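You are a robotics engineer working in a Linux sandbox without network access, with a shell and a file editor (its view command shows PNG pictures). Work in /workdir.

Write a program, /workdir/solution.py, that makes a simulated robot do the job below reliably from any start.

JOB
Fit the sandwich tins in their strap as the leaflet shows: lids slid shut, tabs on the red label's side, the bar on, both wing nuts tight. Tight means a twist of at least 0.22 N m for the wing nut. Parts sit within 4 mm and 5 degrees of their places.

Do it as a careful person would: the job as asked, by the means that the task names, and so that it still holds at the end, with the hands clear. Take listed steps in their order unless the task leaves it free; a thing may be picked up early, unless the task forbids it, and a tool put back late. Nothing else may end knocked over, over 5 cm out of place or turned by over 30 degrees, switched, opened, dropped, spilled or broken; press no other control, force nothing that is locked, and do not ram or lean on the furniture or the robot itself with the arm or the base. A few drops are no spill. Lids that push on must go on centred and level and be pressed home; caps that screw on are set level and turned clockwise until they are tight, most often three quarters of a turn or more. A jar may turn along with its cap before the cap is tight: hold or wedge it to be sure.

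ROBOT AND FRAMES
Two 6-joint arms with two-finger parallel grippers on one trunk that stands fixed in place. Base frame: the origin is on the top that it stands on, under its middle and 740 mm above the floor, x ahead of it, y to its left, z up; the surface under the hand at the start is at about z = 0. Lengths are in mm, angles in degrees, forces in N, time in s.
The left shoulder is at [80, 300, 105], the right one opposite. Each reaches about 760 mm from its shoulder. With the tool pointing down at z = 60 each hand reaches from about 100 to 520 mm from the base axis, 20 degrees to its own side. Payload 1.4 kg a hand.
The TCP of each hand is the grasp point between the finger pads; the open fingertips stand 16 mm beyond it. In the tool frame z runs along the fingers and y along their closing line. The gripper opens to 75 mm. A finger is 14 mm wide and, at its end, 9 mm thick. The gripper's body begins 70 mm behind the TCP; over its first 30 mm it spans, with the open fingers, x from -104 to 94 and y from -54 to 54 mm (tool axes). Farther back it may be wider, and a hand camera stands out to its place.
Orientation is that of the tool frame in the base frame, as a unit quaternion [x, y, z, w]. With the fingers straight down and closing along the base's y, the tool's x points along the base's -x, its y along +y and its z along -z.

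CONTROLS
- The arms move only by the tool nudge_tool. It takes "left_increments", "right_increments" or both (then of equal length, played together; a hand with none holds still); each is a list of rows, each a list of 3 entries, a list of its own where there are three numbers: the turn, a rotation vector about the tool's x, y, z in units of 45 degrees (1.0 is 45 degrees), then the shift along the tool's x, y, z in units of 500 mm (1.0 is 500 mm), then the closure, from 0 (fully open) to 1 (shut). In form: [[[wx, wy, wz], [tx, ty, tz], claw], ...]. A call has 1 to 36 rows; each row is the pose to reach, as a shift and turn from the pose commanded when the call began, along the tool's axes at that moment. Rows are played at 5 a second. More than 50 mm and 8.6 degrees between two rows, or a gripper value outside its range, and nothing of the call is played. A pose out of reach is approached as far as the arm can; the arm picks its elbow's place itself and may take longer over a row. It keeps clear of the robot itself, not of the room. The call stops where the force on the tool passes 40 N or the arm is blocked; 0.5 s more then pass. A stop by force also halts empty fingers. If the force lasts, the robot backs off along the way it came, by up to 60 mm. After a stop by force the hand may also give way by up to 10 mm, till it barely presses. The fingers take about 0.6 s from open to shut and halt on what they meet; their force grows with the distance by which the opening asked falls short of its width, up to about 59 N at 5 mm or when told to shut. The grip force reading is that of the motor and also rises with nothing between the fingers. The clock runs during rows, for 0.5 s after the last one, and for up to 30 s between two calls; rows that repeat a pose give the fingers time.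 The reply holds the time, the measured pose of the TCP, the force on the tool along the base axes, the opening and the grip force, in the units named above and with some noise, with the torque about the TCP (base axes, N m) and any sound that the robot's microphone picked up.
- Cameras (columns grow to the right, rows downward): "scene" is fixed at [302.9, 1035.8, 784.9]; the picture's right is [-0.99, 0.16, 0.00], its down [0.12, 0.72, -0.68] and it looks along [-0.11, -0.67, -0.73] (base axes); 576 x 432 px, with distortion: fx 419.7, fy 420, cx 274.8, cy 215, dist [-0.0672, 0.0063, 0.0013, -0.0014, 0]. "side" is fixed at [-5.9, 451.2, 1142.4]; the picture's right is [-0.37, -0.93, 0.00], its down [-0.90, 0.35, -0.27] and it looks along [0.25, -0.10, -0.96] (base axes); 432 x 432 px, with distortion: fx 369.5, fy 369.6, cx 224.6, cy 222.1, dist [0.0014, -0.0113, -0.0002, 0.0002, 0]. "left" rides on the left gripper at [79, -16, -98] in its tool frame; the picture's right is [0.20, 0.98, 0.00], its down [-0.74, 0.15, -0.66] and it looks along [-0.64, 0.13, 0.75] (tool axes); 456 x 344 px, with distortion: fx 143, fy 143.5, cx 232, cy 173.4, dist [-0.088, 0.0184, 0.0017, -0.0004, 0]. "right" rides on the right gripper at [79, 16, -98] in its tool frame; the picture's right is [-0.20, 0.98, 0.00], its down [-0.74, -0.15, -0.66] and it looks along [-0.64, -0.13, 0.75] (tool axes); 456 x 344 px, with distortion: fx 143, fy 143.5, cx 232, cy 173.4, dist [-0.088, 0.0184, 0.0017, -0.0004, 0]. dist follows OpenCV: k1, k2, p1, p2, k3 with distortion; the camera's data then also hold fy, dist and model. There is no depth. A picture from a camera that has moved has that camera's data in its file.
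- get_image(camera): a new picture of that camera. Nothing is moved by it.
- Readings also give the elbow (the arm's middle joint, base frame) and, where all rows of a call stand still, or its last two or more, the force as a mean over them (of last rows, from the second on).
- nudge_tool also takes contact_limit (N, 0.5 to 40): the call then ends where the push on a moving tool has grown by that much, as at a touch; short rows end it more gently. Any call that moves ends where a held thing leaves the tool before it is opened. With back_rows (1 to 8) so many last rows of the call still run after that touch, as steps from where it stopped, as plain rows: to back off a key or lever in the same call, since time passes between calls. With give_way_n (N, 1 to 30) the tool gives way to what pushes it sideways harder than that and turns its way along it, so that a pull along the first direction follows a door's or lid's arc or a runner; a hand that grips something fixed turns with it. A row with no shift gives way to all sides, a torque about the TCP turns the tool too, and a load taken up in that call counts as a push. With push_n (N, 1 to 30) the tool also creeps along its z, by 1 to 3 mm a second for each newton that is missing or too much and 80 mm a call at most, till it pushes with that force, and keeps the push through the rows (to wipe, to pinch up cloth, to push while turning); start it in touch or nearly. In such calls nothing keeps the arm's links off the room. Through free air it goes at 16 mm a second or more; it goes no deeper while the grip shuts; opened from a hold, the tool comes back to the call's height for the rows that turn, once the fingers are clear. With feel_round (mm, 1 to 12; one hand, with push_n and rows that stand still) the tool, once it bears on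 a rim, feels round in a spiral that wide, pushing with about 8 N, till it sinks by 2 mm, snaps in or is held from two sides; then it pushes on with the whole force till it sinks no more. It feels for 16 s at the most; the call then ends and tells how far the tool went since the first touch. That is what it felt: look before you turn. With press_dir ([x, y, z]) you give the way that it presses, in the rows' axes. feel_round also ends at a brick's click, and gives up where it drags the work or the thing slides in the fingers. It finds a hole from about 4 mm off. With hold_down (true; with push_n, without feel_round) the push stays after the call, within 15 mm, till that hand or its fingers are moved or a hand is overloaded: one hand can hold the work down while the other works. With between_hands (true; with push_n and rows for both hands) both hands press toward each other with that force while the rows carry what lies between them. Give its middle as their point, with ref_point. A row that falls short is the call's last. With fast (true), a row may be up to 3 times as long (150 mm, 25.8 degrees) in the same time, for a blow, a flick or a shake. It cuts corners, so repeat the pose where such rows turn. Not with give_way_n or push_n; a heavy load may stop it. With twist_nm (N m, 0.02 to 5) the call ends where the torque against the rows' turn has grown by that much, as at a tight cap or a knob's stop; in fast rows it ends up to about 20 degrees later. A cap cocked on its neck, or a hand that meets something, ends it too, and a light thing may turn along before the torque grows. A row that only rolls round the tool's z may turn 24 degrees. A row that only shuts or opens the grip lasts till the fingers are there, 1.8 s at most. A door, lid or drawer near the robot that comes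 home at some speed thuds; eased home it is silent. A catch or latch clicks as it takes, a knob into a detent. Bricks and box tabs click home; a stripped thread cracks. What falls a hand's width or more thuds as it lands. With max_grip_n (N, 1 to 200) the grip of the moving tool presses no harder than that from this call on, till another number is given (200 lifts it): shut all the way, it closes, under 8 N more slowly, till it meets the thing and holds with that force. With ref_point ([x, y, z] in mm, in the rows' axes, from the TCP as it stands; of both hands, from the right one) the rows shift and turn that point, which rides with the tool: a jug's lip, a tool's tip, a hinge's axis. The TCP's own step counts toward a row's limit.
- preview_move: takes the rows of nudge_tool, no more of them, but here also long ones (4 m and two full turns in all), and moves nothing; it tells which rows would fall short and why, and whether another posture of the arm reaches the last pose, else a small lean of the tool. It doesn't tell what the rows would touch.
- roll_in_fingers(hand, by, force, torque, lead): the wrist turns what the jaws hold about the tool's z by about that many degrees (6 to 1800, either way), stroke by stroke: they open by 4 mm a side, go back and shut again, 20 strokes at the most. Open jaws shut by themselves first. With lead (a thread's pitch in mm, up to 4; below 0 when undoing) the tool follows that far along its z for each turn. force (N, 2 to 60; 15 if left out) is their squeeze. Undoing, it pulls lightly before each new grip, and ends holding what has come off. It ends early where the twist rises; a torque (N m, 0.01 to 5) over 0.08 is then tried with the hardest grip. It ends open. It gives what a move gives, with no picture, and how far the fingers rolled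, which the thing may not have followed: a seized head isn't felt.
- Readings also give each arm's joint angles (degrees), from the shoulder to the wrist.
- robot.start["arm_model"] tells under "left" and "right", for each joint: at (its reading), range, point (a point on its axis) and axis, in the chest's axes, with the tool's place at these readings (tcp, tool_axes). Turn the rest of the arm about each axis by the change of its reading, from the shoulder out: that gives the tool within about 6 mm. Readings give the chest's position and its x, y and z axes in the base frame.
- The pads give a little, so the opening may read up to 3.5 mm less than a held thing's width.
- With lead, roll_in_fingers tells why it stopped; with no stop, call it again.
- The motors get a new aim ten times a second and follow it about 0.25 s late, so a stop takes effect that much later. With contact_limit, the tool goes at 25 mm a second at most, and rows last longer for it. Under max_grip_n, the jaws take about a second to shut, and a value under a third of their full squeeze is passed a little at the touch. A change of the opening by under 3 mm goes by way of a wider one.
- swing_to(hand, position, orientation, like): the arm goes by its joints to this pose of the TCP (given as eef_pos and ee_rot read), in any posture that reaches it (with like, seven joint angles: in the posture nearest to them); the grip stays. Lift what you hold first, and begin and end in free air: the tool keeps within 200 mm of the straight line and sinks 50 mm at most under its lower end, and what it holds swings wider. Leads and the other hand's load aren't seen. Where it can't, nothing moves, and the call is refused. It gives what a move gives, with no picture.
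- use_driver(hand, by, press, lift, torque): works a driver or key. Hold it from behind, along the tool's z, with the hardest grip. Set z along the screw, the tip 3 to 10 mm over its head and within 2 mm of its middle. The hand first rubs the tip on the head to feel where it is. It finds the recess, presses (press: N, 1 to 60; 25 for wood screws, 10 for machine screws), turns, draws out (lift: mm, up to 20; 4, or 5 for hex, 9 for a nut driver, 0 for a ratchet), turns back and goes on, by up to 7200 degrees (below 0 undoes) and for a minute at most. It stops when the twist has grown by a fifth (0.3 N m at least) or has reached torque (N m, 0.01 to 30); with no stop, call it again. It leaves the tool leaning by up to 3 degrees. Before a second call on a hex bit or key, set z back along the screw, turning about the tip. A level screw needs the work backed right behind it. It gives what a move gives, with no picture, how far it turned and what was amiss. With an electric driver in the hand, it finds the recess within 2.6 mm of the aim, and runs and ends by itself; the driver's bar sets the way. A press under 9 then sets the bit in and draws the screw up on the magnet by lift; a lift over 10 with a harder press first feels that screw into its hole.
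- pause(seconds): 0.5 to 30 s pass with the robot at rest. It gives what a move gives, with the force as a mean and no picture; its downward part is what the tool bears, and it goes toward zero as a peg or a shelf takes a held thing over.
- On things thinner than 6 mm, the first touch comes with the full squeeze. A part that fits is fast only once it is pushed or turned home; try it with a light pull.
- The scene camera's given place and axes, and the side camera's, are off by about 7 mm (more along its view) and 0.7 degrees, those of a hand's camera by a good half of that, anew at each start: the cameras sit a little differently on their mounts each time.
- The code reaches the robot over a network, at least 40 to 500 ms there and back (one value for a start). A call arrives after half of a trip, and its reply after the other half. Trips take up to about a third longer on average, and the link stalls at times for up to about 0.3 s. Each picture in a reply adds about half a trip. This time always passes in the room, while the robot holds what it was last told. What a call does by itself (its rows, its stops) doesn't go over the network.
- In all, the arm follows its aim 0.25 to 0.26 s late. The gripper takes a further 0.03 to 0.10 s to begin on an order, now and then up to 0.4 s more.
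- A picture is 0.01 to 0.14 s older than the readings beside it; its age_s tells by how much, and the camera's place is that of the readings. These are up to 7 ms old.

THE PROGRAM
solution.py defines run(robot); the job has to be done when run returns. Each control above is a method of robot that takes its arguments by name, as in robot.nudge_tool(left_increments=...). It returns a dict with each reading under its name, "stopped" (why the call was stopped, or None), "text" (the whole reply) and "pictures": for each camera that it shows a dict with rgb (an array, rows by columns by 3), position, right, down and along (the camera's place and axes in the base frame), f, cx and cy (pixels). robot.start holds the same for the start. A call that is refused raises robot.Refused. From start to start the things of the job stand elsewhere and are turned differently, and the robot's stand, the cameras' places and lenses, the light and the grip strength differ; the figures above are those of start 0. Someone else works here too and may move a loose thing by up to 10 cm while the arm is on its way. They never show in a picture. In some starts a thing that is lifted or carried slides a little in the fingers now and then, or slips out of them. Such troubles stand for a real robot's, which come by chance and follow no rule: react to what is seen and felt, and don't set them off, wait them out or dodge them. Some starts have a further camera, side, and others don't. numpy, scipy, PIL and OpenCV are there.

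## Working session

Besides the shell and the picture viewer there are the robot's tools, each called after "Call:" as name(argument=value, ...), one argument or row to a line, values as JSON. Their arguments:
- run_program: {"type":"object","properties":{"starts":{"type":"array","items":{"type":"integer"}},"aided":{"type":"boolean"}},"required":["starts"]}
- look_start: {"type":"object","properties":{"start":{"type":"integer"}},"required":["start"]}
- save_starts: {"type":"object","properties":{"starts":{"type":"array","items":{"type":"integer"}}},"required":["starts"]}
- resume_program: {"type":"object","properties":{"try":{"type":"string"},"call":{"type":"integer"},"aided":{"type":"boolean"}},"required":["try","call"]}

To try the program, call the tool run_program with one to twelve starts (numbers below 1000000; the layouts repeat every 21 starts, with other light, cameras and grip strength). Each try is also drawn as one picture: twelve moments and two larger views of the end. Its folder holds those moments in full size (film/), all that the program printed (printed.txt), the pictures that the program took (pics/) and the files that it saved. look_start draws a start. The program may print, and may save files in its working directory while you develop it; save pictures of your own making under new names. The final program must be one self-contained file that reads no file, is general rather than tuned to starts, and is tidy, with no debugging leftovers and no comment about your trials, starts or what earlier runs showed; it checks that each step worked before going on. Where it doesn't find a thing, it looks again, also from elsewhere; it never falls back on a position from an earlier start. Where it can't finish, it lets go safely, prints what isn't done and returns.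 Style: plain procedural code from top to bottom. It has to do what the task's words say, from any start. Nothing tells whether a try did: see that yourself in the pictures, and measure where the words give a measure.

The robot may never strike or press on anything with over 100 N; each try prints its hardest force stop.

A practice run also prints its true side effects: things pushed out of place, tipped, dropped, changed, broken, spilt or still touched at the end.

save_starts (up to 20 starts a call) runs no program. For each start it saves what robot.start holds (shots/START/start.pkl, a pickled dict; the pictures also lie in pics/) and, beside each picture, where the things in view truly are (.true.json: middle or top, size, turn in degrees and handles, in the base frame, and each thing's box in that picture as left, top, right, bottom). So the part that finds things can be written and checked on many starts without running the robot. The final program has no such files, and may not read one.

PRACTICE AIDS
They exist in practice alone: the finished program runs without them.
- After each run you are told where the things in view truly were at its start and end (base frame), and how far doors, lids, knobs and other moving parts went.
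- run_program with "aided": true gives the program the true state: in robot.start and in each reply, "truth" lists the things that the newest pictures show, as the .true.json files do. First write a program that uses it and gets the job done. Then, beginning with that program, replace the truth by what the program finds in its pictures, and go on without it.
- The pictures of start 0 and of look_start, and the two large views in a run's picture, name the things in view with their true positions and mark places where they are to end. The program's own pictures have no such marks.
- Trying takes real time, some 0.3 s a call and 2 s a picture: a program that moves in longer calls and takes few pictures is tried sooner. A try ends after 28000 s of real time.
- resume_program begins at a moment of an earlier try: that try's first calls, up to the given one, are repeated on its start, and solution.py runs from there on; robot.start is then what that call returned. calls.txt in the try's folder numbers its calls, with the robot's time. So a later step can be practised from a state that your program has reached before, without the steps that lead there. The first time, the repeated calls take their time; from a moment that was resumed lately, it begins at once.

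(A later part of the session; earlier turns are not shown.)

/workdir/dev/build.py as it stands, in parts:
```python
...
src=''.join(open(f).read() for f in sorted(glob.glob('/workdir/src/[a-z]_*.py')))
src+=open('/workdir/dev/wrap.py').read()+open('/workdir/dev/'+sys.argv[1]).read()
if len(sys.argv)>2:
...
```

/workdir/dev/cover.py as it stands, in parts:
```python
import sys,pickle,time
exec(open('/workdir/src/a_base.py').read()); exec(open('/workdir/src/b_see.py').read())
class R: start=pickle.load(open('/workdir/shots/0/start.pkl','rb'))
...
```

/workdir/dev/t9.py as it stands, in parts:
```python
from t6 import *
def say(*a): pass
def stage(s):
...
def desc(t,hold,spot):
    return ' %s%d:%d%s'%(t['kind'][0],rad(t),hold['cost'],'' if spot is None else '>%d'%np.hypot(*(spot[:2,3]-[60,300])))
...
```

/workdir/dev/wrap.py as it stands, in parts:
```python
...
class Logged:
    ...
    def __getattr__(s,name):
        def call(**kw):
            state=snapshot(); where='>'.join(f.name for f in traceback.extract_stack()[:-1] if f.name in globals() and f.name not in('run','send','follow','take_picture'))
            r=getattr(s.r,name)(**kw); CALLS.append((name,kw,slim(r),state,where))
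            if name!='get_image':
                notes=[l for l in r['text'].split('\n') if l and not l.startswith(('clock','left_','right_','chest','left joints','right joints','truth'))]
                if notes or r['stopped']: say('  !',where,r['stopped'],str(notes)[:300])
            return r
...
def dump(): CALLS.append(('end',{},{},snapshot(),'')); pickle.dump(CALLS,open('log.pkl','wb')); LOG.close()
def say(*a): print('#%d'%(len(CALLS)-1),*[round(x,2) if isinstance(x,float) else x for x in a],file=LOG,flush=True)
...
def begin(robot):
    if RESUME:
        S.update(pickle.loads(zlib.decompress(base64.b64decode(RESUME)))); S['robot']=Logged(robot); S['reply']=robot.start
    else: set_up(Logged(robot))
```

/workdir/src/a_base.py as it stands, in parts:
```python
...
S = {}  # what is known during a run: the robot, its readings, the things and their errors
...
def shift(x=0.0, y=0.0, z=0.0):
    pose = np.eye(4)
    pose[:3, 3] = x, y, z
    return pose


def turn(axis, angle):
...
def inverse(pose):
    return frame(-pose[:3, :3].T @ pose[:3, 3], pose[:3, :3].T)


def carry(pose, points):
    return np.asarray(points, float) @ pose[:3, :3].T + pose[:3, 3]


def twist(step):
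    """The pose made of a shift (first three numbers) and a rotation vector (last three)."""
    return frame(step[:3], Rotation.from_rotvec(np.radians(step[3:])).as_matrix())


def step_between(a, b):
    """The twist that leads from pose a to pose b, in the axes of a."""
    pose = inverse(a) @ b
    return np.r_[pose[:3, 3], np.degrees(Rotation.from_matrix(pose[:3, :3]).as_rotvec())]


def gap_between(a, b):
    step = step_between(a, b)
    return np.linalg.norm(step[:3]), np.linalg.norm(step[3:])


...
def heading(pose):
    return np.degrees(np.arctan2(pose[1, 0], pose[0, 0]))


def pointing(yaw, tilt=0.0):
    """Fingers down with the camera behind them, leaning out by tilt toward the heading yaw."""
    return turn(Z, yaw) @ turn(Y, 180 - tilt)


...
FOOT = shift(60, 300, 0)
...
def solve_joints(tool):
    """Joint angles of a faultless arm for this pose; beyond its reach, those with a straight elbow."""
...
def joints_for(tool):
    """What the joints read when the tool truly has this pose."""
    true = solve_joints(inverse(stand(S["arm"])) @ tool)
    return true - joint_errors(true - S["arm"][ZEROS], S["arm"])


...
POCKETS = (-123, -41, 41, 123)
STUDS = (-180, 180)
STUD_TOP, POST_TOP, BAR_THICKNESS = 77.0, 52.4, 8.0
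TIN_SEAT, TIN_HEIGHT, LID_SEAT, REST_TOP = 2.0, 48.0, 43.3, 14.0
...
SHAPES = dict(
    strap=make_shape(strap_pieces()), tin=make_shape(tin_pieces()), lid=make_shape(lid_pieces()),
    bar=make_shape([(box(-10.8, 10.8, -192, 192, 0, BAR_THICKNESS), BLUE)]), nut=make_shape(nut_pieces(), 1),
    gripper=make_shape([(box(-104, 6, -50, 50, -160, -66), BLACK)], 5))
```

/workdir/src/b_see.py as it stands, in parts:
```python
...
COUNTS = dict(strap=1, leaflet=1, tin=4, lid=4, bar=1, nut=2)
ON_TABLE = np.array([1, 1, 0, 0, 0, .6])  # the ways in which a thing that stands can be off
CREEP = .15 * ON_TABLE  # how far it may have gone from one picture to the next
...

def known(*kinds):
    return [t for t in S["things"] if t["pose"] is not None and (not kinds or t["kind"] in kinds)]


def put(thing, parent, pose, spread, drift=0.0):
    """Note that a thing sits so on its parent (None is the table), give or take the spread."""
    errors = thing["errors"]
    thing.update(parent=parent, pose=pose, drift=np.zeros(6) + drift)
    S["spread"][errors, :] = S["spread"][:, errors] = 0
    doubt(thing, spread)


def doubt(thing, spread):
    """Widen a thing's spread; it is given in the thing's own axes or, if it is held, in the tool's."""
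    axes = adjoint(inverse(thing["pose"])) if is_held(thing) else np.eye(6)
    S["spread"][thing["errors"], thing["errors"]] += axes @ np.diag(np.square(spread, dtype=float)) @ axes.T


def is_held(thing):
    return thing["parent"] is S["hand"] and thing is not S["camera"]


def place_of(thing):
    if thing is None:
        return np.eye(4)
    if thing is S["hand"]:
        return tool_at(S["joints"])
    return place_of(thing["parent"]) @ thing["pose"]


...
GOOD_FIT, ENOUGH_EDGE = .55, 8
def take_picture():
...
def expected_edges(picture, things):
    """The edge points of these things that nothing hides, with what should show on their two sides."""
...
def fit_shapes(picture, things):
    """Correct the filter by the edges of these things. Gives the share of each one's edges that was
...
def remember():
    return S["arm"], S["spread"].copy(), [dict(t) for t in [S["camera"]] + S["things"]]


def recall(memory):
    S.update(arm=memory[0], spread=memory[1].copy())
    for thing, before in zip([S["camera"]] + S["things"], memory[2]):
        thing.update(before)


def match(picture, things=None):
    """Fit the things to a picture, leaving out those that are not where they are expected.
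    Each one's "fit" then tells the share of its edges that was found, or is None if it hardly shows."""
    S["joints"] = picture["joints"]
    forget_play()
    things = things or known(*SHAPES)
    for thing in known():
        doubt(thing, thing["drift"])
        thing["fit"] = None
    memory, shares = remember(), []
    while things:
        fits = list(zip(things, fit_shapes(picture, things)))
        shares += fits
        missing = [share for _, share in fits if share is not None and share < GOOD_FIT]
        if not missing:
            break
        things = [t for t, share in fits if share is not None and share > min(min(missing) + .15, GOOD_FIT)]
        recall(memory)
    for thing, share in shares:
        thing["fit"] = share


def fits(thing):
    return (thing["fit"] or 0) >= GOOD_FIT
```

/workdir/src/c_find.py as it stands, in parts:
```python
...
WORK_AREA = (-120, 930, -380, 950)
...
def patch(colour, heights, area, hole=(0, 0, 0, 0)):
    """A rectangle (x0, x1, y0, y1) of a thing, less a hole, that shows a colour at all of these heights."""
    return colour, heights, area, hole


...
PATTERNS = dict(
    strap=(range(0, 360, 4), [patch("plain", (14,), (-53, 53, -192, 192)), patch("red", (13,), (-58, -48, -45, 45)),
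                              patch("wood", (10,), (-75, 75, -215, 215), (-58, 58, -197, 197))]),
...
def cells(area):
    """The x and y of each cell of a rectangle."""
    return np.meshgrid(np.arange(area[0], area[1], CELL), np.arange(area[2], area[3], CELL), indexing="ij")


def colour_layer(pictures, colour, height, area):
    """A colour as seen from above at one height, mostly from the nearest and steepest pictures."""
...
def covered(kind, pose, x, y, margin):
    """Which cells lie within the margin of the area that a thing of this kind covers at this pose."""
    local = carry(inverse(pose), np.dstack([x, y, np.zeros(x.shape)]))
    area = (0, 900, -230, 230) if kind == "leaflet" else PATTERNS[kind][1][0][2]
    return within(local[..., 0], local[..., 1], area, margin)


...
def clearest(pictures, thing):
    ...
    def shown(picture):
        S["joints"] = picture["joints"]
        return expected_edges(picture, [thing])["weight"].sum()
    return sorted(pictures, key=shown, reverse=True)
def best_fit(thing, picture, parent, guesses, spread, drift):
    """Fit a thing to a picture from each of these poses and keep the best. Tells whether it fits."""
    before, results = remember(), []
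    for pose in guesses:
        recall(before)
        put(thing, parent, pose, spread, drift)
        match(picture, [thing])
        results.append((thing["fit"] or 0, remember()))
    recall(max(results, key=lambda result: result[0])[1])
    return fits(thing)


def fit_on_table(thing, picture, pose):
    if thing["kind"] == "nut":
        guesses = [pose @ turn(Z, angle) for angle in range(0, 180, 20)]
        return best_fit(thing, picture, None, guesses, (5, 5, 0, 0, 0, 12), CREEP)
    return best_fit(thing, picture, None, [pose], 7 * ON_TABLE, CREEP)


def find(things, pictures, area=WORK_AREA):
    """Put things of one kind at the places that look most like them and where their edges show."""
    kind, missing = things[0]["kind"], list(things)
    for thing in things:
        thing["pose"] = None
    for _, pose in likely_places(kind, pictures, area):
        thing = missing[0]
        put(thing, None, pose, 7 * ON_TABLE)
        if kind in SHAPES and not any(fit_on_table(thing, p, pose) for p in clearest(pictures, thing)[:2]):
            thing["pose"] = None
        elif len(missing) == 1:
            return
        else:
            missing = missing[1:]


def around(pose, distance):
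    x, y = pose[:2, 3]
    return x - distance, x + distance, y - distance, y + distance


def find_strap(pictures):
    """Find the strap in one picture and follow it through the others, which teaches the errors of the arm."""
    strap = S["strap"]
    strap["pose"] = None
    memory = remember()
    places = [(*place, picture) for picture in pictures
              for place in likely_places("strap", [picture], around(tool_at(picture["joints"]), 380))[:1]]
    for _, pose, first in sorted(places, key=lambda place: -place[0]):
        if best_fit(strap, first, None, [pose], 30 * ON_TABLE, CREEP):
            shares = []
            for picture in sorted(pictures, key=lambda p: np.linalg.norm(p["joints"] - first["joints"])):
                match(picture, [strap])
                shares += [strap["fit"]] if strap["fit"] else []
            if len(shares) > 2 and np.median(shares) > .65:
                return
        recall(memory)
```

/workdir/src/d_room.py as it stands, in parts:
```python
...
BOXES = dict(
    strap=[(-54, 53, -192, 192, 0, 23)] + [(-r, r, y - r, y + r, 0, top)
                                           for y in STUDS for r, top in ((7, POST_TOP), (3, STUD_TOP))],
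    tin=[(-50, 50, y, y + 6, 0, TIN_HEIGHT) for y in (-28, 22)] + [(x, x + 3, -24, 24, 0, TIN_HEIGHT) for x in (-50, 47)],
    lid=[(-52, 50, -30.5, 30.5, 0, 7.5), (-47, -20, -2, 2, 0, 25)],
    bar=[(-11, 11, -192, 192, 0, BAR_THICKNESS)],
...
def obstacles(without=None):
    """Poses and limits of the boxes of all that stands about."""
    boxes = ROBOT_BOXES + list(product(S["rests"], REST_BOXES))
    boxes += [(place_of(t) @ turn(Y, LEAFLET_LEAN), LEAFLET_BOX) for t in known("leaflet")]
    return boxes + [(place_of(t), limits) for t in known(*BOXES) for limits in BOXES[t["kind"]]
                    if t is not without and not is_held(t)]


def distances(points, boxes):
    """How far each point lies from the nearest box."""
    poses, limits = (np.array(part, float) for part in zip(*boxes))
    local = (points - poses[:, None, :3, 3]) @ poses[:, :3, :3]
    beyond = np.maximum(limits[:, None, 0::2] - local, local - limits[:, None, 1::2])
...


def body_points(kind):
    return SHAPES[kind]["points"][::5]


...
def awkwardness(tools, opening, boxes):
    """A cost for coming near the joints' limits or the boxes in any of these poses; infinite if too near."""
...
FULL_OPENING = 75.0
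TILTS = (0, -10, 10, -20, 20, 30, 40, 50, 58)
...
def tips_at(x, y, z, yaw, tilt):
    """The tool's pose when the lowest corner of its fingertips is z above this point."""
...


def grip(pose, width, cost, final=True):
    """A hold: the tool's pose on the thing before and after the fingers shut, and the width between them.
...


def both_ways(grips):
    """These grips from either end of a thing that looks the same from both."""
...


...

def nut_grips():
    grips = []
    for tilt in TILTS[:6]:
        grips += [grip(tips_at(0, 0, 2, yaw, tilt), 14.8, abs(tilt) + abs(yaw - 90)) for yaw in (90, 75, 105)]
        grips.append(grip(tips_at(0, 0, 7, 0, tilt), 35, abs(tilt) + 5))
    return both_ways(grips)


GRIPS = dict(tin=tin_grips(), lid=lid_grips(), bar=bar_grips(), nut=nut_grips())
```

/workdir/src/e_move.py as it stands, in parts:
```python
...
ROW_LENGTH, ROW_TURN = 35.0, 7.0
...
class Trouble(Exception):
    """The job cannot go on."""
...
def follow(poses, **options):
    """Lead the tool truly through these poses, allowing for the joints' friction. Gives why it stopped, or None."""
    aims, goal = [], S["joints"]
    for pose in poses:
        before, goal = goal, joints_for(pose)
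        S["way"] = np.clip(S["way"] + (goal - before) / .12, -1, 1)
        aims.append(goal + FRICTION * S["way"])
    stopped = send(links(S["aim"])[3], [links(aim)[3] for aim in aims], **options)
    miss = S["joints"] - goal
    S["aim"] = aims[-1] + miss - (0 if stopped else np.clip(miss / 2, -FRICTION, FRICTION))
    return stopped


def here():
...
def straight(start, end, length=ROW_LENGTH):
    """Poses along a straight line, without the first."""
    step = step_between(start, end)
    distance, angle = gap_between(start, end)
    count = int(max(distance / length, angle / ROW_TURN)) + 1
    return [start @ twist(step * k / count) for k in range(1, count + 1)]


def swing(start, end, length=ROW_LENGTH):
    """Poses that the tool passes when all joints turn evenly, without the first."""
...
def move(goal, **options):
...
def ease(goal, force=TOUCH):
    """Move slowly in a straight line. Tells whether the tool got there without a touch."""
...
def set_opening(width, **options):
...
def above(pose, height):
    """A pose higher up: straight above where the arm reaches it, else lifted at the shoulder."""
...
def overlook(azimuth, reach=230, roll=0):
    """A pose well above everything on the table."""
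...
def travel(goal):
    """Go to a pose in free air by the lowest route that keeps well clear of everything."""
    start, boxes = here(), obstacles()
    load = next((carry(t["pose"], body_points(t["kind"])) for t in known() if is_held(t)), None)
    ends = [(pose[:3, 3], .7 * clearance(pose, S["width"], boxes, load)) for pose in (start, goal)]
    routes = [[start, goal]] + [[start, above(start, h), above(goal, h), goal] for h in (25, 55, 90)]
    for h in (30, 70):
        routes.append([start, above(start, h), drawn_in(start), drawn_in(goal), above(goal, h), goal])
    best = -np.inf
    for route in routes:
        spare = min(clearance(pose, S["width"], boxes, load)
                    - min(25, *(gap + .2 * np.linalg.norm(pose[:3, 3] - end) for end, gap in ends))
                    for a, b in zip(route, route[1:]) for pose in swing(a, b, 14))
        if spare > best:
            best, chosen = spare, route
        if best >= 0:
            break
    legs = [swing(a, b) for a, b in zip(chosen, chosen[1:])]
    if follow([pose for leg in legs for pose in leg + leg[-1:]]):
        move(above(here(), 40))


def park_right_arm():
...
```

View /workdir/view/a.png

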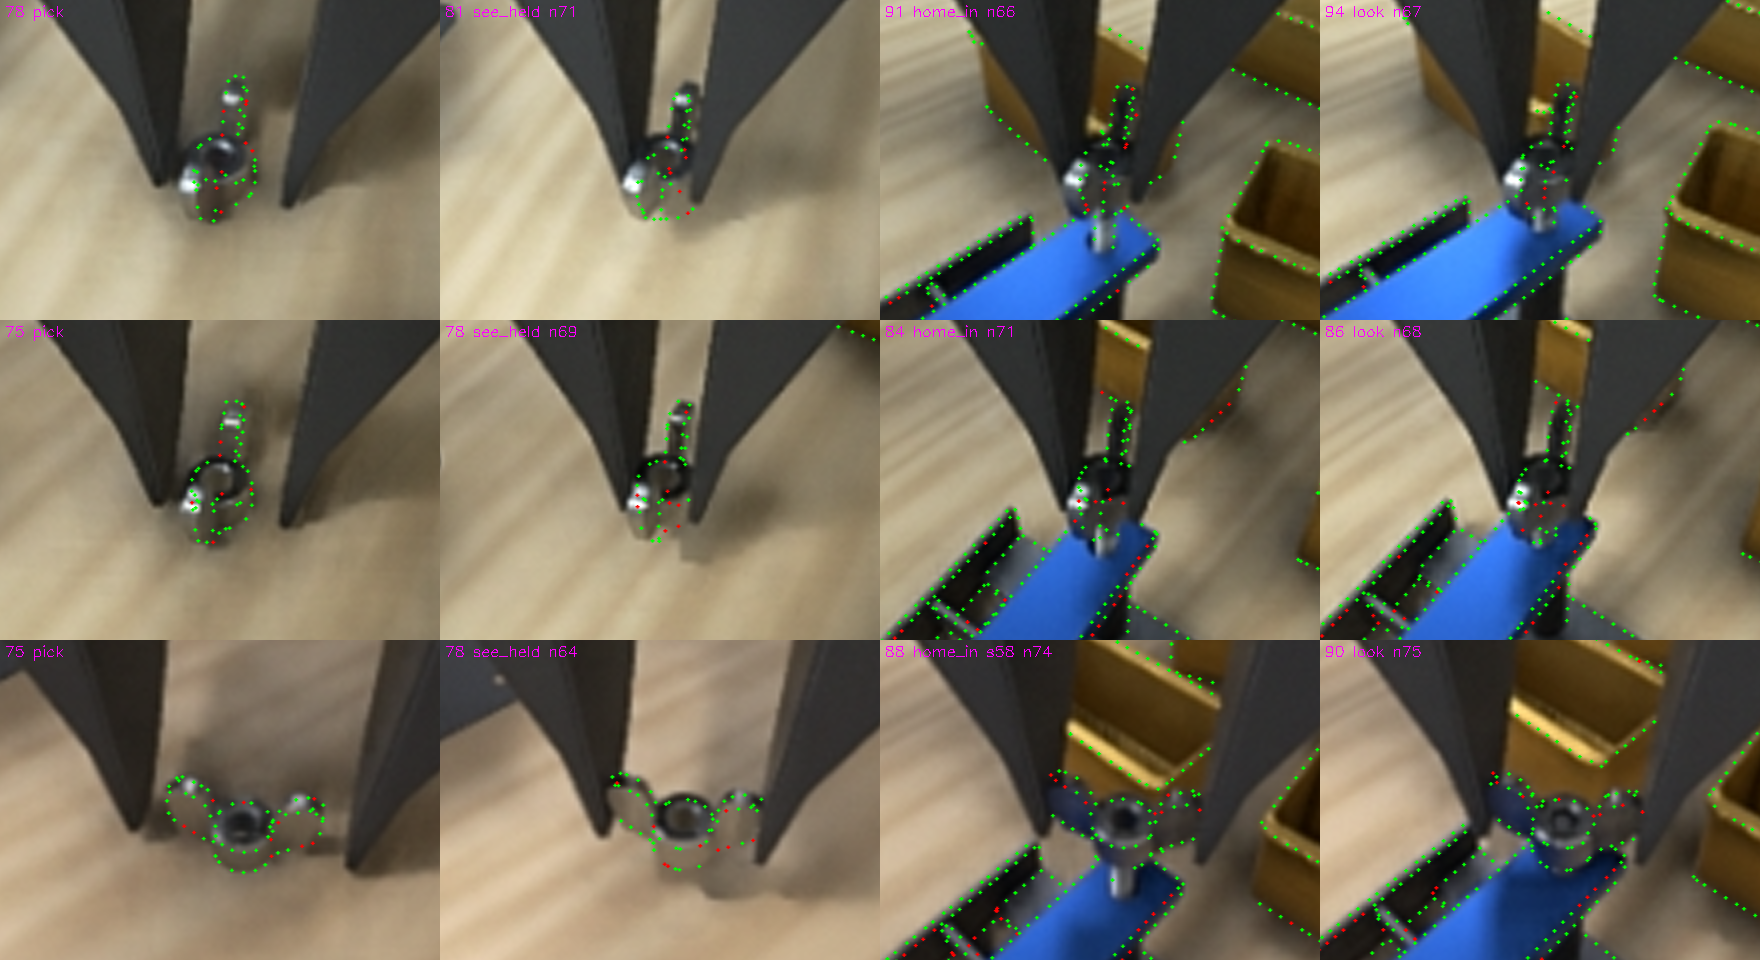

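```bash
cd /workdir && python - <<'E'
p='src/b_see.py'; s=open(p).read()
s=s.replace('''def known(*kinds):
    return [t for t in S["things"] if t["pose"] is not None and (not kinds or t["kind"] in kinds)]
''','''def root(thing):
    """The thing that stands on the table or is held and that carries this one."""
    return thing if thing["parent"] is None or thing["parent"] is S["hand"] else root(thing["parent"])


def known(*kinds):
    return [t for t in S["things"] if root(t)["pose"] is not None and (not kinds or t["kind"] in kinds)]


def family(thing):
    return [t for t in known() if root(t) is thing]
''')
s=s.replace('''    for thing in known():
        doubt(thing, thing["drift"])
        thing["fit"] = None
    memory''','''    for thing in things:
        doubt(thing, thing["drift"])
    memory''')
s=s.replace('''def fits(thing):
    return (thing["fit"] or 0) >= GOOD_FIT''','''def share_found(thing):
    """The mean fit of a thing and of what it carries."""
    return np.mean([t["fit"] for t in family(thing) or [thing] if t["fit"] is not None] or [0])


def fits(thing):
    return share_found(thing) >= GOOD_FIT


def is_astray(thing):
    """Whether a thing should show in the last picture and clearly does not."""
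    return thing["fit"] is not None and share_found(thing) < GOOD_FIT - .12''')
open(p,'w').write(s)

p='src/c_find.py'; s=open(p).read()
s=s.replace('''        match(picture, [thing])
        results.append((thing["fit"] or 0, remember()))''','''        match(picture, family(thing) or [thing])
        results.append((share_found(thing), remember()))''')
s=s.replace('patch("plain", (14,), (-53, 53, -192, 192))','patch("-wood", (14,), (-53, 53, -192, 192))')
s=s.replace('''        return expected_edges(picture, [thing])["weight"].sum()''','''        return expected_edges(picture, family(thing))["weight"].sum()''')
s=s.replace('''                match(picture, [strap])
                shares += [strap["fit"]] if strap["fit"] else []''','''                match(picture, family(strap))
                shares += [share_found(strap)] if strap["fit"] else []''')
open(p,'w').write(s)

p='src/d_room.py'; s=open(p).read()
i=s.index('def nut_grips'); j=s.index('GRIPS = ')
s=s[:i]+'''def across_wings(tilt):
    return grip(tips_at(0, 0, 6, 0, tilt), 35, abs(tilt))


def across_hub(tilt, yaw=90):
    return grip(tips_at(0, 0, 2, yaw, tilt), 14.8, abs(tilt) + abs(yaw - 90) + 20, False)


def nut_grips():
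    return both_ways([across_wings(tilt) for tilt in TILTS[:7]]
                     + [across_hub(tilt, yaw) for tilt in TILTS[:7] for yaw in (90, 75, 105)])


'''+s[j:]
open(p,'w').write(s)

p='src/e_move.py'; s=open(p).read()
s=s.replace('''    for pose in poses:
        before, goal = goal, joints_for(pose)''','''    for pose in [between for a, b in zip([here()] + poses, poses) for between in straight(a, b)]:
        before, goal = goal, joints_for(pose)''')
s=s.replace('''    legs = [swing''','''    if best < 0: say('ROUTE', best, [g for _, g in ends])
    legs = [swing''')
s=s.replace("count = int(max(distance / length, angle / ROW_TURN)) + 1","count = int(max(distance / length, angle / ROW_TURN) - 1e-6) + 1")
open(p,'w').write(s)

p='dev/wrap.py'; s=open(p).read()
s=s.replace("say('  !',where,r['stopped'],str(notes)[:300])","say('  !','>'.join(where.split('>')[-2:]),*[n[:14] if 'as much as was asked' in n else n[:200] for n in notes])")
open(p,'w').write(s)
E
cat > src/f_handle.py <<'E'


# ---------------------------------------------------------------- looking

SURVEY = ([overlook(azimuth) for azimuth in (-55, -20, 15, 50, 85)]
          + [overlook(azimuth, 270, 90) for azimuth in (90, 55, 20, -10, -40)])
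SECOND_SURVEY = ([overlook(azimuth, 290, -90) for azimuth in (-70, -35, 0, 35, 70)]
                 + [overlook(azimuth, 280) for azimuth in (65, 30, 0, -35, -70)])


def calibrate_camera():
    """The fingers show how the camera sits on the hand."""
    for width in (30, FULL_OPENING):
        set_opening(width)
        fit_shapes(take_picture(), [S["hand"]])


def pictures_from(poses):
    travel(poses[0])
    pictures = [take_picture()]
    for pose in poses[1:]:
        follow(swing(here(), pose))
        pictures.append(take_picture())
    return pictures


def missing(kind=None):
    return [t for t in S["things"] if t["pose"] is None and kind in (None, t["kind"])]


def search_table():
    """Look over the whole table, from a second set of places if need be, for all that is missing."""
    pictures = []
    for poses in (SURVEY, SECOND_SURVEY):
        pictures += pictures_from(poses)
        if missing("strap"):
            find_strap(pictures)
        for kind in list(COUNTS)[1:]:
            if missing(kind) and not missing("strap"):
                find(missing(kind), pictures)
        if not missing():
            break
    else:
        raise Trouble("could not find: " + ", ".join(t["kind"] for t in missing()))
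    for picture in pictures:
        match(picture)
    x, y = cells(WORK_AREA)
    S["table"] = np.any([colour_layer(pictures, "wood", 0, WORK_AREA) > .5]
                        + [covered(t["kind"], place_of(t), x, y, 45) for t in known(*SHAPES)], axis=0)


def find_nearby(thing, pictures):
    """Find a loose thing at or near its last place. Tells whether it shows; if not, that place is kept."""
    memory, was = remember(), place_of(thing)
    if not fit_on_table(thing, pictures[-1], was):
        recall(memory)
        find([thing], pictures, around(was, 360 if thing["kind"] in ("strap", "bar") else 220))
        say('REFIND', thing['kind'], None if thing['pose'] is None else step_between(was, thing['pose']))
    if thing["pose"] is None:
        recall(memory)
        return False
    return True


def look():
    """Take a picture and bring all poses up to date with it, also those of things that were moved."""
    picture = take_picture()
    match(picture)
    for thing in known("strap", "tin", "lid", "bar"):
        if thing["parent"] is None and is_astray(thing):
            find_nearby(thing, [picture])
    return picture


def locate(thing):
    """Make sure where a loose thing is: from here, else from above it, else from all over the table."""
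    picture = look()
    if (fits(thing) and thing["kind"] != "nut") or find_nearby(thing, [picture]):
        return
    azimuth = -solve_joints(place_of(thing) @ pointing(0))[0]
    if not find_nearby(thing, pictures_from([overlook(azimuth + aside) for aside in (-20, 20, 0)])):
        thing["pose"] = None
        search_table()


# ---------------------------------------------------------------- picking and putting down

HOVER = dict(tin=42, lid=35, bar=30, nut=35)  # how far above its grip the hand stops to look
SQUEEZE = dict(tin=30, lid=40, bar=55, nut=50)  # N
# The ways in which a held thing can be off, in the tool's axes.
IN_HAND = dict.fromkeys(("tin", "lid", "bar"), np.array([2, .4, 2, .5, 3, .5]))
IN_HAND["nut"] = np.array([1.2, .4, .6, 1, 2, 4])


def from_shoulder(thing):
    return np.linalg.norm(place_of(thing)[:2, 3] - FOOT[:2, 3])


def ranked_grips(thing, pose, boxes, stations=None, count=1):
    """The best few grips, with their costs, for taking a thing from this pose. Given stations, a function
    from the tool's pose on the thing to its later poses, only final grips that also serve there."""
    boxes_with_it = boxes + [(pose, limits) for limits in BOXES[thing["kind"]]]
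    ranked = []
    for hold in sorted(GRIPS[thing["kind"]], key=lambda hold: hold["cost"]):
        if len(ranked) >= count and hold["cost"] >= ranked[count - 1][0]:
            break
        if hold["final"] or not stations:
            cost = hold["cost"] + awkwardness([pose @ hold["pose"]], hold["opening"], boxes_with_it)
            if stations and cost < np.inf:
                cost += awkwardness(stations(hold["held"]), hold["width"] + 6, boxes)
            if cost < np.inf:
                ranked = sorted(ranked + [(cost, hold)], key=lambda entry: entry[0])
    return ranked[:count]


def free_spots(thing, boxes):
    """Poses within easy reach at which a thing can lie on the table, well clear of all else."""
    x, y = cells(WORK_AREA)
    points = body_points(thing["kind"])
    for reach, azimuth, yaw in product((200, 260, 320, 380, 440), range(-80, 91, 10), (0, -45, 45, 90)):
        spot = FOOT @ turn(Z, azimuth) @ shift(reach) @ turn(Z, yaw)
        if (distances(carry(spot, points), boxes).min() > 22
                and S["table"][covered(thing["kind"], spot, x, y, 30)].mean() > .97):
            yield spot


def plan_pick(thing, stations):
    """The grip to take a thing with and, if it cannot be fitted with that, a spot to set it down first."""
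    pose, boxes = place_of(thing), obstacles(without=thing)
    plans = [(cost, hold, None) for cost, hold in ranked_grips(thing, pose, boxes, stations)]
    if thing["kind"] != "bar" and not (plans and plans[0][0] < 45):
        grips = ranked_grips(thing, pose, boxes, count=4)
        for spot, (cost, hold) in product(free_spots(thing, boxes), grips):
            cost += 25 + np.linalg.norm(spot[:2, 3] - pose[:2, 3]) / 40
            cost += awkwardness([spot @ hold["held"]], hold["opening"] + 4, boxes)
            if cost < min([plan[0] for plan in plans], default=np.inf):
                plans += [(cost + later, hold, spot) for later, _ in ranked_grips(thing, spot, boxes, stations)]
    if not plans:
        raise Trouble("no way to take hold of a " + thing["kind"])
    say('plan', thing['kind'], round(from_shoulder(thing)), [(round(c), h['width'], round(h['cost']), s is not None) for c, h, s in [min(plans, key=lambda plan: plan[0])]])
    return min(plans, key=lambda plan: plan[0])[1:]


def close_on(thing, hold):
    """Shut the fingers. Tells whether they stopped at the width of the grip; the thing then goes with the hand."""
    off = step_between(place_of(thing) @ hold["pose"], here())
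    set_opening(0, max_grip_n=SQUEEZE[thing["kind"]])
    if abs(S["width"] - hold["width"] + 1) > min(3.5, .7 * hold["width"]):
        say('BAD WIDTH', thing['kind'], S['width'], hold['width'])
        set_opening(hold["opening"])
        return False
    S["hold"], spread = hold, IN_HAND[thing["kind"]]
    put(thing, S["hand"], inverse(hold["held"] @ twist(off * (1, 0, 1, 0, 1, 0))), spread, spread / 2)
    return True


def see_held(thing, picture):
    """Tells whether a picture that has been matched shows the thing in the hand, be it after a slip."""
    if S["width"] < S["hold"]["width"] * .4:
        say('LOST', thing['kind'], S['width'])
        return False
    spread = IN_HAND[thing["kind"]]
    slips = [shift(x, 0, z) @ turn(Y, angle) for x, z, angle in product((0, -8, 8), (0, 6), (0, -15, 15, -30, 30))]
    if not fits(thing): say('SLIP?', thing['kind'], thing['fit'])
    return fits(thing) or best_fit(thing, picture, S["hand"], [slip @ thing["pose"] for slip in slips], 2 * spread, spread / 2)


def let_go(thing, parent=None, height=0.0):
    """Open the fingers. The thing is then taken to lie flat at this height on its new parent."""
    pose = inverse(place_of(parent)) @ place_of(thing)
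    set_opening(S["hold"]["opening"] - 3)
    spread = 2 * ON_TABLE + (0 if parent is None else np.array([0, 0, .5, .5, .5, 0]))
    put(thing, parent, shift(*pose[:2, 3], height) @ turn(Z, heading(pose)), spread, CREEP)


def tool_for(thing, pose):
    """The pose of the tool that gives the held thing this pose."""
    return pose @ inverse(thing["pose"])


def set_down(thing, spot):
    """Lay the held thing on the table at a spot, draw back and see where it is."""
    if S["width"] > S["hold"]["width"] * .4:
        travel(above(tool_for(thing, spot), 30))
        if see_held(thing, look()):
            move(above(tool_for(thing, spot), 12))
        ease(shift(z=-4) @ tool_for(thing, spot), 4)
    let_go(thing, None, spot[2, 3])
    move(above(here(), HOVER[thing["kind"]]))
    locate(thing)


def put_aside(thing):
    """Set the held thing down at the nearest free spot; the bar goes back on its rest."""
    boxes, pose = obstacles(), place_of(thing)
    spots = S["rests"][-1:] if thing["kind"] == "bar" else free_spots(thing, boxes)
    set_down(thing, min(spots, key=lambda spot: awkwardness([tool_for(thing, spot)], S["hold"]["opening"], boxes)
                        + gap_between(spot, pose)[0] / 40))


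def pick(thing, hold):
    """Take a loose thing and lift it. Tells whether it is in the hand; if not, it has been located anew."""
    kind, planned = thing["kind"], place_of(thing)
    set_opening(hold["opening"])
    travel(above(planned @ hold["pose"], HOVER[kind]))
    locate(thing)
    if kind != "lid" and gap_between(planned, place_of(thing))[1] > 90:
        put(thing, None, thing["pose"] @ turn(Z, 180), ON_TABLE, CREEP)
    distance, angle = gap_between(planned, place_of(thing))
    if distance > 10 or angle > 10 or gap_between(here(), planned @ hold["pose"])[0] > HOVER[kind] + 20:
        say('replan', kind, distance, angle)
        return False
    move(above(place_of(thing) @ hold["pose"], HOVER[kind] - 8))
    planned = place_of(thing)
    for height in (HOVER[kind] - 18, 6, 0):
        touched = not ease(above(place_of(thing) @ hold["pose"], height))
        look()
        if touched or is_astray(thing) or gap_between(planned, place_of(thing))[0] > 10:
            break
    off = step_between(place_of(thing) @ hold["pose"], here())
    say('grip', kind, off, thing['fit'], S['reply']['left_wrist_force'])
    planned = place_of(thing)
    if np.linalg.norm(off[:3]) < 3.5 and not is_astray(thing) and close_on(thing, hold):
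        before = thing["pose"]
        move(above(here(), 25))
        if see_held(thing, look()):
            say('held', S['width'], step_between(inverse(before), inverse(thing['pose'])), thing['fit'])
            return True
        set_down(thing, planned)
    else:
        move(above(here(), HOVER[kind]))
        locate(thing)
    return False


def fetch(thing, stations):
    """Get a thing into the hand with a grip that serves at the stations."""
    for _ in range(8):
        hold, spot = plan_pick(thing, stations)
        if pick(thing, hold):
            if spot is None:
                return
            set_down(thing, spot)
    raise Trouble("could not pick up a " + thing["kind"])


def bring(thing, stations):
    """Carry a thing to just above the first of the stations. Tells whether it arrived, held fit for all of them."""
    if not is_held(thing):
        fetch(thing, stations)
    for _ in range(3):
        goal = above(stations(inverse(thing["pose"]))[0], 12)
        travel(goal)
        if not see_held(thing, look()):
            break
        if not fits(S["strap"]):
            locate(S["strap"])
        poses = stations(inverse(thing["pose"]))
        if awkwardness(poses, S["width"], obstacles()) == np.inf:
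            say('UNFIT HOLD', thing['kind'], min(map(joint_room, poses)))
            break
        if gap_between(here(), above(poses[0], 12))[0] < 15:
            move(poses[0])
            return True
    put_aside(thing)
    return False


def home_in(thing, goal, tolerance):
    """Look and correct until the held thing has the pose that the function gives. Tells whether it is still held."""
    for _ in range(4):
        if not see_held(thing, look()):
            return False
        distance, angle = gap_between(place_of(thing), goal())
        if max(distance, angle) < tolerance:
            break
        ease(tool_for(thing, goal()))
    return True
E
cat > src/g_steps.py <<'E'


# ---------------------------------------------------------------- the steps of the leaflet

LID_TRAVEL = 93.0  # from where only the lid's front edge lies on the tin
PITCH = 1.0
NUT_SEAT, THREAD_START = POST_TOP + BAR_THICKNESS, STUD_TOP - 9.5
TIGHT = .3  # N m, with a margin over what the job asks


def on(parent, x=0.0, y=0.0, z=0.0):
    return place_of(parent) @ shift(x, y, z)


def off_by(thing, pose):
    """By how much a thing is off a pose: three shifts and three turns, in the axes of that pose."""
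    return step_between(pose, place_of(thing))


def sits_at(thing, pose, limits):
    return not is_astray(thing) and (np.abs(off_by(thing, pose)) < limits).all()


def leave(thing, parent, height):
    """Let go of a thing on its parent, draw back and look at it."""
    let_go(thing, parent, height)
    doubt(S["strap"], ON_TABLE)
    move(above(here(), HOVER[thing["kind"]]))
    look()
    say('left', thing['kind'], step_between(np.eye(4), thing['pose']), thing['fit'])


def take_as_loose(thing):
    """A thing did not stay where it was fitted: find out where it is."""
    put(thing, None, place_of(thing) @ shift(z=-place_of(thing)[2, 3]), 7 * ON_TABLE, CREEP)
    locate(thing)


def seat_tin(tin, pocket):
    def seat(height=0.0):
        return on(S["strap"], 0, pocket, TIN_SEAT + height)

    if not bring(tin, lambda held: [seat(height) @ held for height in (30, 0)]):
        return False
    if home_in(tin, lambda: seat(25), 1) and ease(tool_for(tin, seat(12))):
        ease(tool_for(tin, seat(-2)), 5)
    look()
    say('tin seated', off_by(tin, seat()), tin['fit'])
    if not sits_at(tin, seat(), (4, 4, 3, 4, 4, 4)):
        move(above(here(), 30))
        return False
    leave(tin, S["strap"], TIN_SEAT)
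    return sits_at(tin, seat(), (3.5, 3.5, 2, 3, 3, 4))


def slide_lid(lid, tin):
    def track(back, height=0.0):
        return on(tin, -back, 0, LID_SEAT + height)

    def slide(back, force):
        ease(tool_for(lid, track(back, -.4)), force)
        doubt(tin, .5 * ON_TABLE)
        doubt(S["strap"], .5 * ON_TABLE)
        look()
        say('lid', off_by(lid, track(0)), lid['fit'], tin['fit'], S['reply']['left_wrist_force'])
        return sits_at(lid, track(max(back, 0)), (12, 2.5, 2.8, 3, 5, 4))

    if not bring(lid, lambda held: [track(*place) @ held for place in ((LID_TRAVEL, 12), (LID_TRAVEL, 0), (0, 0))]):
        return False
    if not home_in(lid, lambda: track(LID_TRAVEL, 5), .9):
        return False
    ease(tool_for(lid, track(LID_TRAVEL, -1.2)), 3)
    look()
    if slide(80, 6) and slide(45, 6) and slide(8, 6):
        for force in (4, 6, 9):
            if slide(-8, force) and off_by(lid, track(0))[X] > -.8:
                leave(lid, tin, LID_SEAT)
                return sits_at(lid, track(1), (3.5, 3, 2, 3, 3, 4))
    ease(tool_for(lid, track(LID_TRAVEL + 3, off_by(lid, track(0))[Z])), 15)
    move(above(here(), 15))
    return False


def gauge_bar(bar):
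    """Look at the ends of the bar, which the hand camera cannot see once the bar is held."""
    set_opening(FULL_OPENING)
    for end in STUDS:
        if abs(off_by(bar, place_of(S["strap"]))[3 + Z]) > 90:
            put(bar, None, bar["pose"] @ turn(Z, 180), 2 * ON_TABLE, CREEP)
        views = [on(bar, -45, end, 95) @ pointing(0, tilt) for tilt in (10, 20, 30, 40, 50)]
        views = [view for view in views if awkwardness([view], FULL_OPENING, obstacles()) < 5]
        if views:
            travel(views[0])
            locate(bar)
            say('gauge', off_by(bar, place_of(S["strap"])), bar['fit'])
    S["rests"].append(place_of(bar))


def lay_bar(bar, strap):
    def level(height, along=0.0):
        return on(strap, 0, along, height)

    if not is_held(bar):
        gauge_bar(bar)
    if not bring(bar, lambda held: [level(height) @ held for height in (STUD_TOP + 10, POST_TOP)]):
        return False
    for along in (0, 2.5, -2.5, 5, -5):
        if not home_in(bar, lambda: level(STUD_TOP + 4, along), .6):
            return False
        say('bar over', off_by(bar, level(STUD_TOP)), bar['fit'])
        ease(tool_for(bar, level(STUD_TOP - 10, along)), 4)
        look()
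        say('bar on', off_by(bar, level(STUD_TOP)), bar['fit'], S['reply']['left_wrist_force'])
        if sits_at(bar, level(STUD_TOP - 10, along), (3, 4, 3, 1.5, 4, 1.5)):
            ease(tool_for(bar, level(POST_TOP - 2, along)), 8)
            bar["pose"] = bar["pose"] @ shift(y=-along)
            leave(bar, strap, POST_TOP)
            return sits_at(bar, level(POST_TOP), (3, 4, 2, 1, 3, 1.5))
        move(above(here(), 16))
    put_aside(bar)
    return False


def over_stud(stud, height, roll, held):
    """The tool's pose when it holds a nut at this height on a stud, rolled so far from the arm's plane."""
    x, y = on(S["strap"], y=stud)[:2, 3]
    azimuth = np.degrees(np.arctan2(y - FOOT[1, 3], x - FOOT[0, 3]))
    return shift(x, y, height) @ turn(Z, azimuth + roll - heading(held @ turn(Z, 90)) - 90) @ held


def roll_at(stud, tool):
    return (heading(tool @ turn(Z, 90)) - heading(over_stud(stud, 0, 0, tool) @ turn(Z, 90)) + 180) % 360 - 180


def leave_on_stud(nut, stud):
    """Open the fingers clear of the wings. The nut stays on its stud."""
    pose = inverse(place_of(S["strap"])) @ place_of(nut)
    set_opening(50)
    height = np.clip(pose[2, 3], NUT_SEAT, THREAD_START)
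    put(nut, S["strap"], shift(0, stud, height) @ turn(Z, heading(pose)), (.5, .5, 1, 1, 1, 6), (.1, .1, .3, .1, .1, 1))
    doubt(S["strap"], .5 * ON_TABLE)


def start_nut(nut, stud):
    """Put a nut on its stud and lower it to the thread."""
    def centred(height, aside=(0, 0)):
        return shift(*aside) @ over_stud(stud, height, 0, inverse(nut["pose"])) @ nut["pose"]

    if not bring(nut, lambda held: [over_stud(stud, height, 0, held) for height in (STUD_TOP + 10, THREAD_START)]):
        return False
    for aside in ((0, 0), (0, 0), (2, 0), (-2, 0), (0, 2), (0, -2), (4, 0), (-4, 0)):
        if not home_in(nut, lambda: centred(STUD_TOP + 3, aside), .7):
            return False
        say('nut over', off_by(nut, centred(STUD_TOP)), nut['fit'], nut['pose'][:3, 3])
        ease(tool_for(nut, centred(THREAD_START - 3, aside)), 4)
        look()
        say('nut on', off_by(nut, centred(STUD_TOP)), nut['fit'], S['reply']['left_wrist_force'], nut['pose'][:3, 3])
        if sits_at(nut, centred(THREAD_START), (3.5, 3.5, 3, 8, 8, 180)):
            leave_on_stud(nut, stud)
            look()
            say('nut left', step_between(np.eye(4), nut['pose']), nut['fit'])
            return not is_astray(nut)
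        move(tool_for(nut, centred(STUD_TOP + 6, aside)))
    put_aside(nut)
    return False


def plan_strokes(nut, stud):
    """How far the wrist can roll to either side at a stud, and the grips to use. Quarter turns take two grips."""
    boxes = obstacles(without=nut)
    for limit, tilt in [(90, 0), (90, 10), (45, 10), (45, 20), (45, 30), (45, 40)]:
        held = across_wings(tilt)["held"]
        poses = [over_stud(stud, height, roll, held)
                 for height in (NUT_SEAT, THREAD_START) for roll in np.linspace(-limit - 8, limit + 8, 7)]
        if awkwardness(poses, 50, boxes) < 10:
            say('strokes', limit, tilt)
            return limit, both_ways([across_wings(tilt)] + [across_hub(tilt)] * (limit < 90))
    raise Trouble("no room to turn a nut")


def arc(stud, held, height, start, end, step):
    """Tool poses about a stud from one roll to another, sinking with the thread when they turn clockwise."""
    rolls = np.linspace(start, end, int(abs(end - start) / step) + 2)[1:]
    return [over_stud(stud, height - PITCH * max(start - roll, 0) / 360, roll, held) for roll in rolls]


def regrip_nut(nut, stud, limit, grips):
    """Wind the open hand back and shut it on the nut. Tells whether it holds the nut."""
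    rolls = [roll_at(stud, place_of(nut) @ hold["pose"]) for hold in grips]
    roll, hold = max((entry for entry in zip(rolls, grips) if entry[0] < limit + 8), key=lambda entry: entry[0])
    follow(arc(stud, hold["held"], place_of(nut)[2, 3] + 1, roll_at(stud, here()), roll, 6))
    picture = look()
    if not fits(nut):
        best_fit(nut, picture, S["strap"], [nut["pose"] @ turn(Z, angle) for angle in range(-60, 100, 20)],
                 (.5, .5, 2, 1, 1, 10), nut["drift"])
    roll = roll_at(stud, place_of(nut) @ hold["pose"])
    say('regrip', hold['width'], roll, step_between(np.eye(4), nut['pose']), nut['fit'])
    if abs(roll) > limit + 15:
        return False
    move(over_stud(stud, place_of(nut)[2, 3], roll, hold["held"]))
    return close_on(nut, hold)


def tighten_nut(nut, stud):
    """Turn a nut stroke by stroke until it resists, then in small steps until the twist reads tight."""
    limit, grips = plan_strokes(nut, stud)
    running = []
    for _ in range(int(12 * 180 / limit)):
        if not regrip_nut(nut, stud, limit, grips):
            continue
        held, height = S["hold"]["held"], place_of(nut)[2, 3] - .8
        resists = follow(arc(stud, held, height, roll_at(stud, here()), -limit, 6), twist_nm=.2)
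        say('stroke', bool(resists), roll_at(stud, here()), S['reply']['left_wrist_torque'][Z], S['reply']['left_wrist_force'], S['width'])
        if not resists:
            running.append(S["reply"]["left_wrist_torque"][Z])
        while resists and roll_at(stud, here()) > -limit - 6:
            follow([over_stud(stud, height, roll_at(stud, here()) - 1.2, held)] * 3)
            twist_read = S["reply"]["left_wrist_torque"][Z] - np.median(running or [.1])
            say('  twist', roll_at(stud, here()), twist_read, S['width'])
            if twist_read > TIGHT:
                leave_on_stud(nut, stud)
                move(above(here(), HOVER["nut"]))
                look()
                say('tight', step_between(np.eye(4), nut['pose']), nut['fit'])
                return place_of(nut)[2, 3] < NUT_SEAT + 3
        leave_on_stud(nut, stud)
    return False


def fit_nut(nut, stud):
    if nut["parent"] is not S["strap"] and not start_nut(nut, stud):
        return False
    return tighten_nut(nut, stud)
E
cat > src/h_run.py <<'E'


# ---------------------------------------------------------------- the job

def complete(step, kind, place):
    """Fit the nearest loose thing of a kind, with a few attempts."""
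    thing = min((t for t in known(kind) if not t["done"]), key=from_shoulder)
    for _ in range(4):
        if step(thing, place):
            thing["done"] = True
            return
        say('AGAIN', kind)
        if root(thing) is S["strap"] and is_astray(thing):
            take_as_loose(thing)
    raise Trouble("could not fit a " + kind)


def withdraw():
    """Set down what is still in the hand and move it clear."""
    for thing in known():
        if is_held(thing):
            try:
                put_aside(thing)
            except Trouble:
                pass
    move(above(here(), 30))
    travel(overlook(10))


def run(robot):
    begin(robot)
    try:
        park_right_arm()
        travel(SURVEY[0])
        calibrate_camera()
        search_table()
        S["rests"] = [place_of(bar) for bar in known("bar")]
        for pocket in POCKETS:
            complete(seat_tin, "tin", pocket)
        for tin in sorted(known("tin"), key=lambda tin: tin["pose"][1, 3]):
            complete(slide_lid, "lid", tin)
        complete(lay_bar, "bar", S["strap"])
        for stud in STUDS:
            complete(fit_nut, "nut", stud)
    except (Trouble, robot.Refused) as trouble:
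        left = [t["kind"] for t in S["things"] if not t["done"] and t["kind"] in GRIPS]
        print(f"Stopped: {trouble}. Not fitted: {', '.join(left)}.")
    withdraw()
E
cat > dev/y4.py <<'E'
job=run
def run(robot):
    try: job(robot)
    finally: dump()
E
sed -i 's/^def say(\*a): pass/def say(*a): pass/' dev/t9.py; echo 'def say(*a): pass' >> dev/lib.py
cd dev; cat > t11.py <<'E'
from t9 import *
for s in map(int,sys.argv[1:]):
    stage(s); line='%2d'%s; t0=time.time(); st=S['strap']
    for t,p in zip(known('tin'),POCKETS): put(t,st,shift(0,p,2),np.zeros(6))
    for t,p in zip(known('lid'),known('tin')): put(t,p,shift(z=LID_SEAT),np.zeros(6))
    bar=known('bar')[0]
    if abs(off_by(bar, place_of(st))[5])>90: bar['pose']=bar['pose']@turn(Z,180)
    try: line+=desc(bar,*plan_pick(bar,lambda h:[on(st,0,0,z)@h for z in(87,52)]))
    except Trouble: line+=' XXX'
    put(bar,st,shift(z=POST_TOP),np.zeros(6))
    for stud,t in zip(STUDS,sorted(known('nut'),key=rad)):
        try:
            line+=desc(t,*plan_pick(t,lambda h:[over_stud(stud,z,0,h) for z in(87,67)]))
            l,g=plan_strokes(t,stud); line+=' [%d %d]'%(l,g[0]['cost'])
        except Trouble as e: line+=' XXX '+str(e)
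        put(t,st,shift(0,stud,60),np.zeros(6))
    print(line,'%.1f'%(time.time()-t0),flush=True)
T=over_stud(180,70,33,across_hub(20)['held']); print(roll_at(180,T),joints_for(T)); T=over_stud(180,70,0,across_wings(20)['held']); print(roll_at(180,T),joints_for(T))
E
export OMP_NUM_THREADS=1; (python t11.py 0 1 2 3 4 5 6 7 8 9 10 11 >o1.txt 2>&1 & python t11.py 12 13 14 15 16 17 18 19 20 > o2.txt 2>&1; wait); cat o1.txt o2.txt
```

```text
Still running in the background as job /tmp/bash_jobs.1000/b1d9802f5d7d (pid 3717).
```

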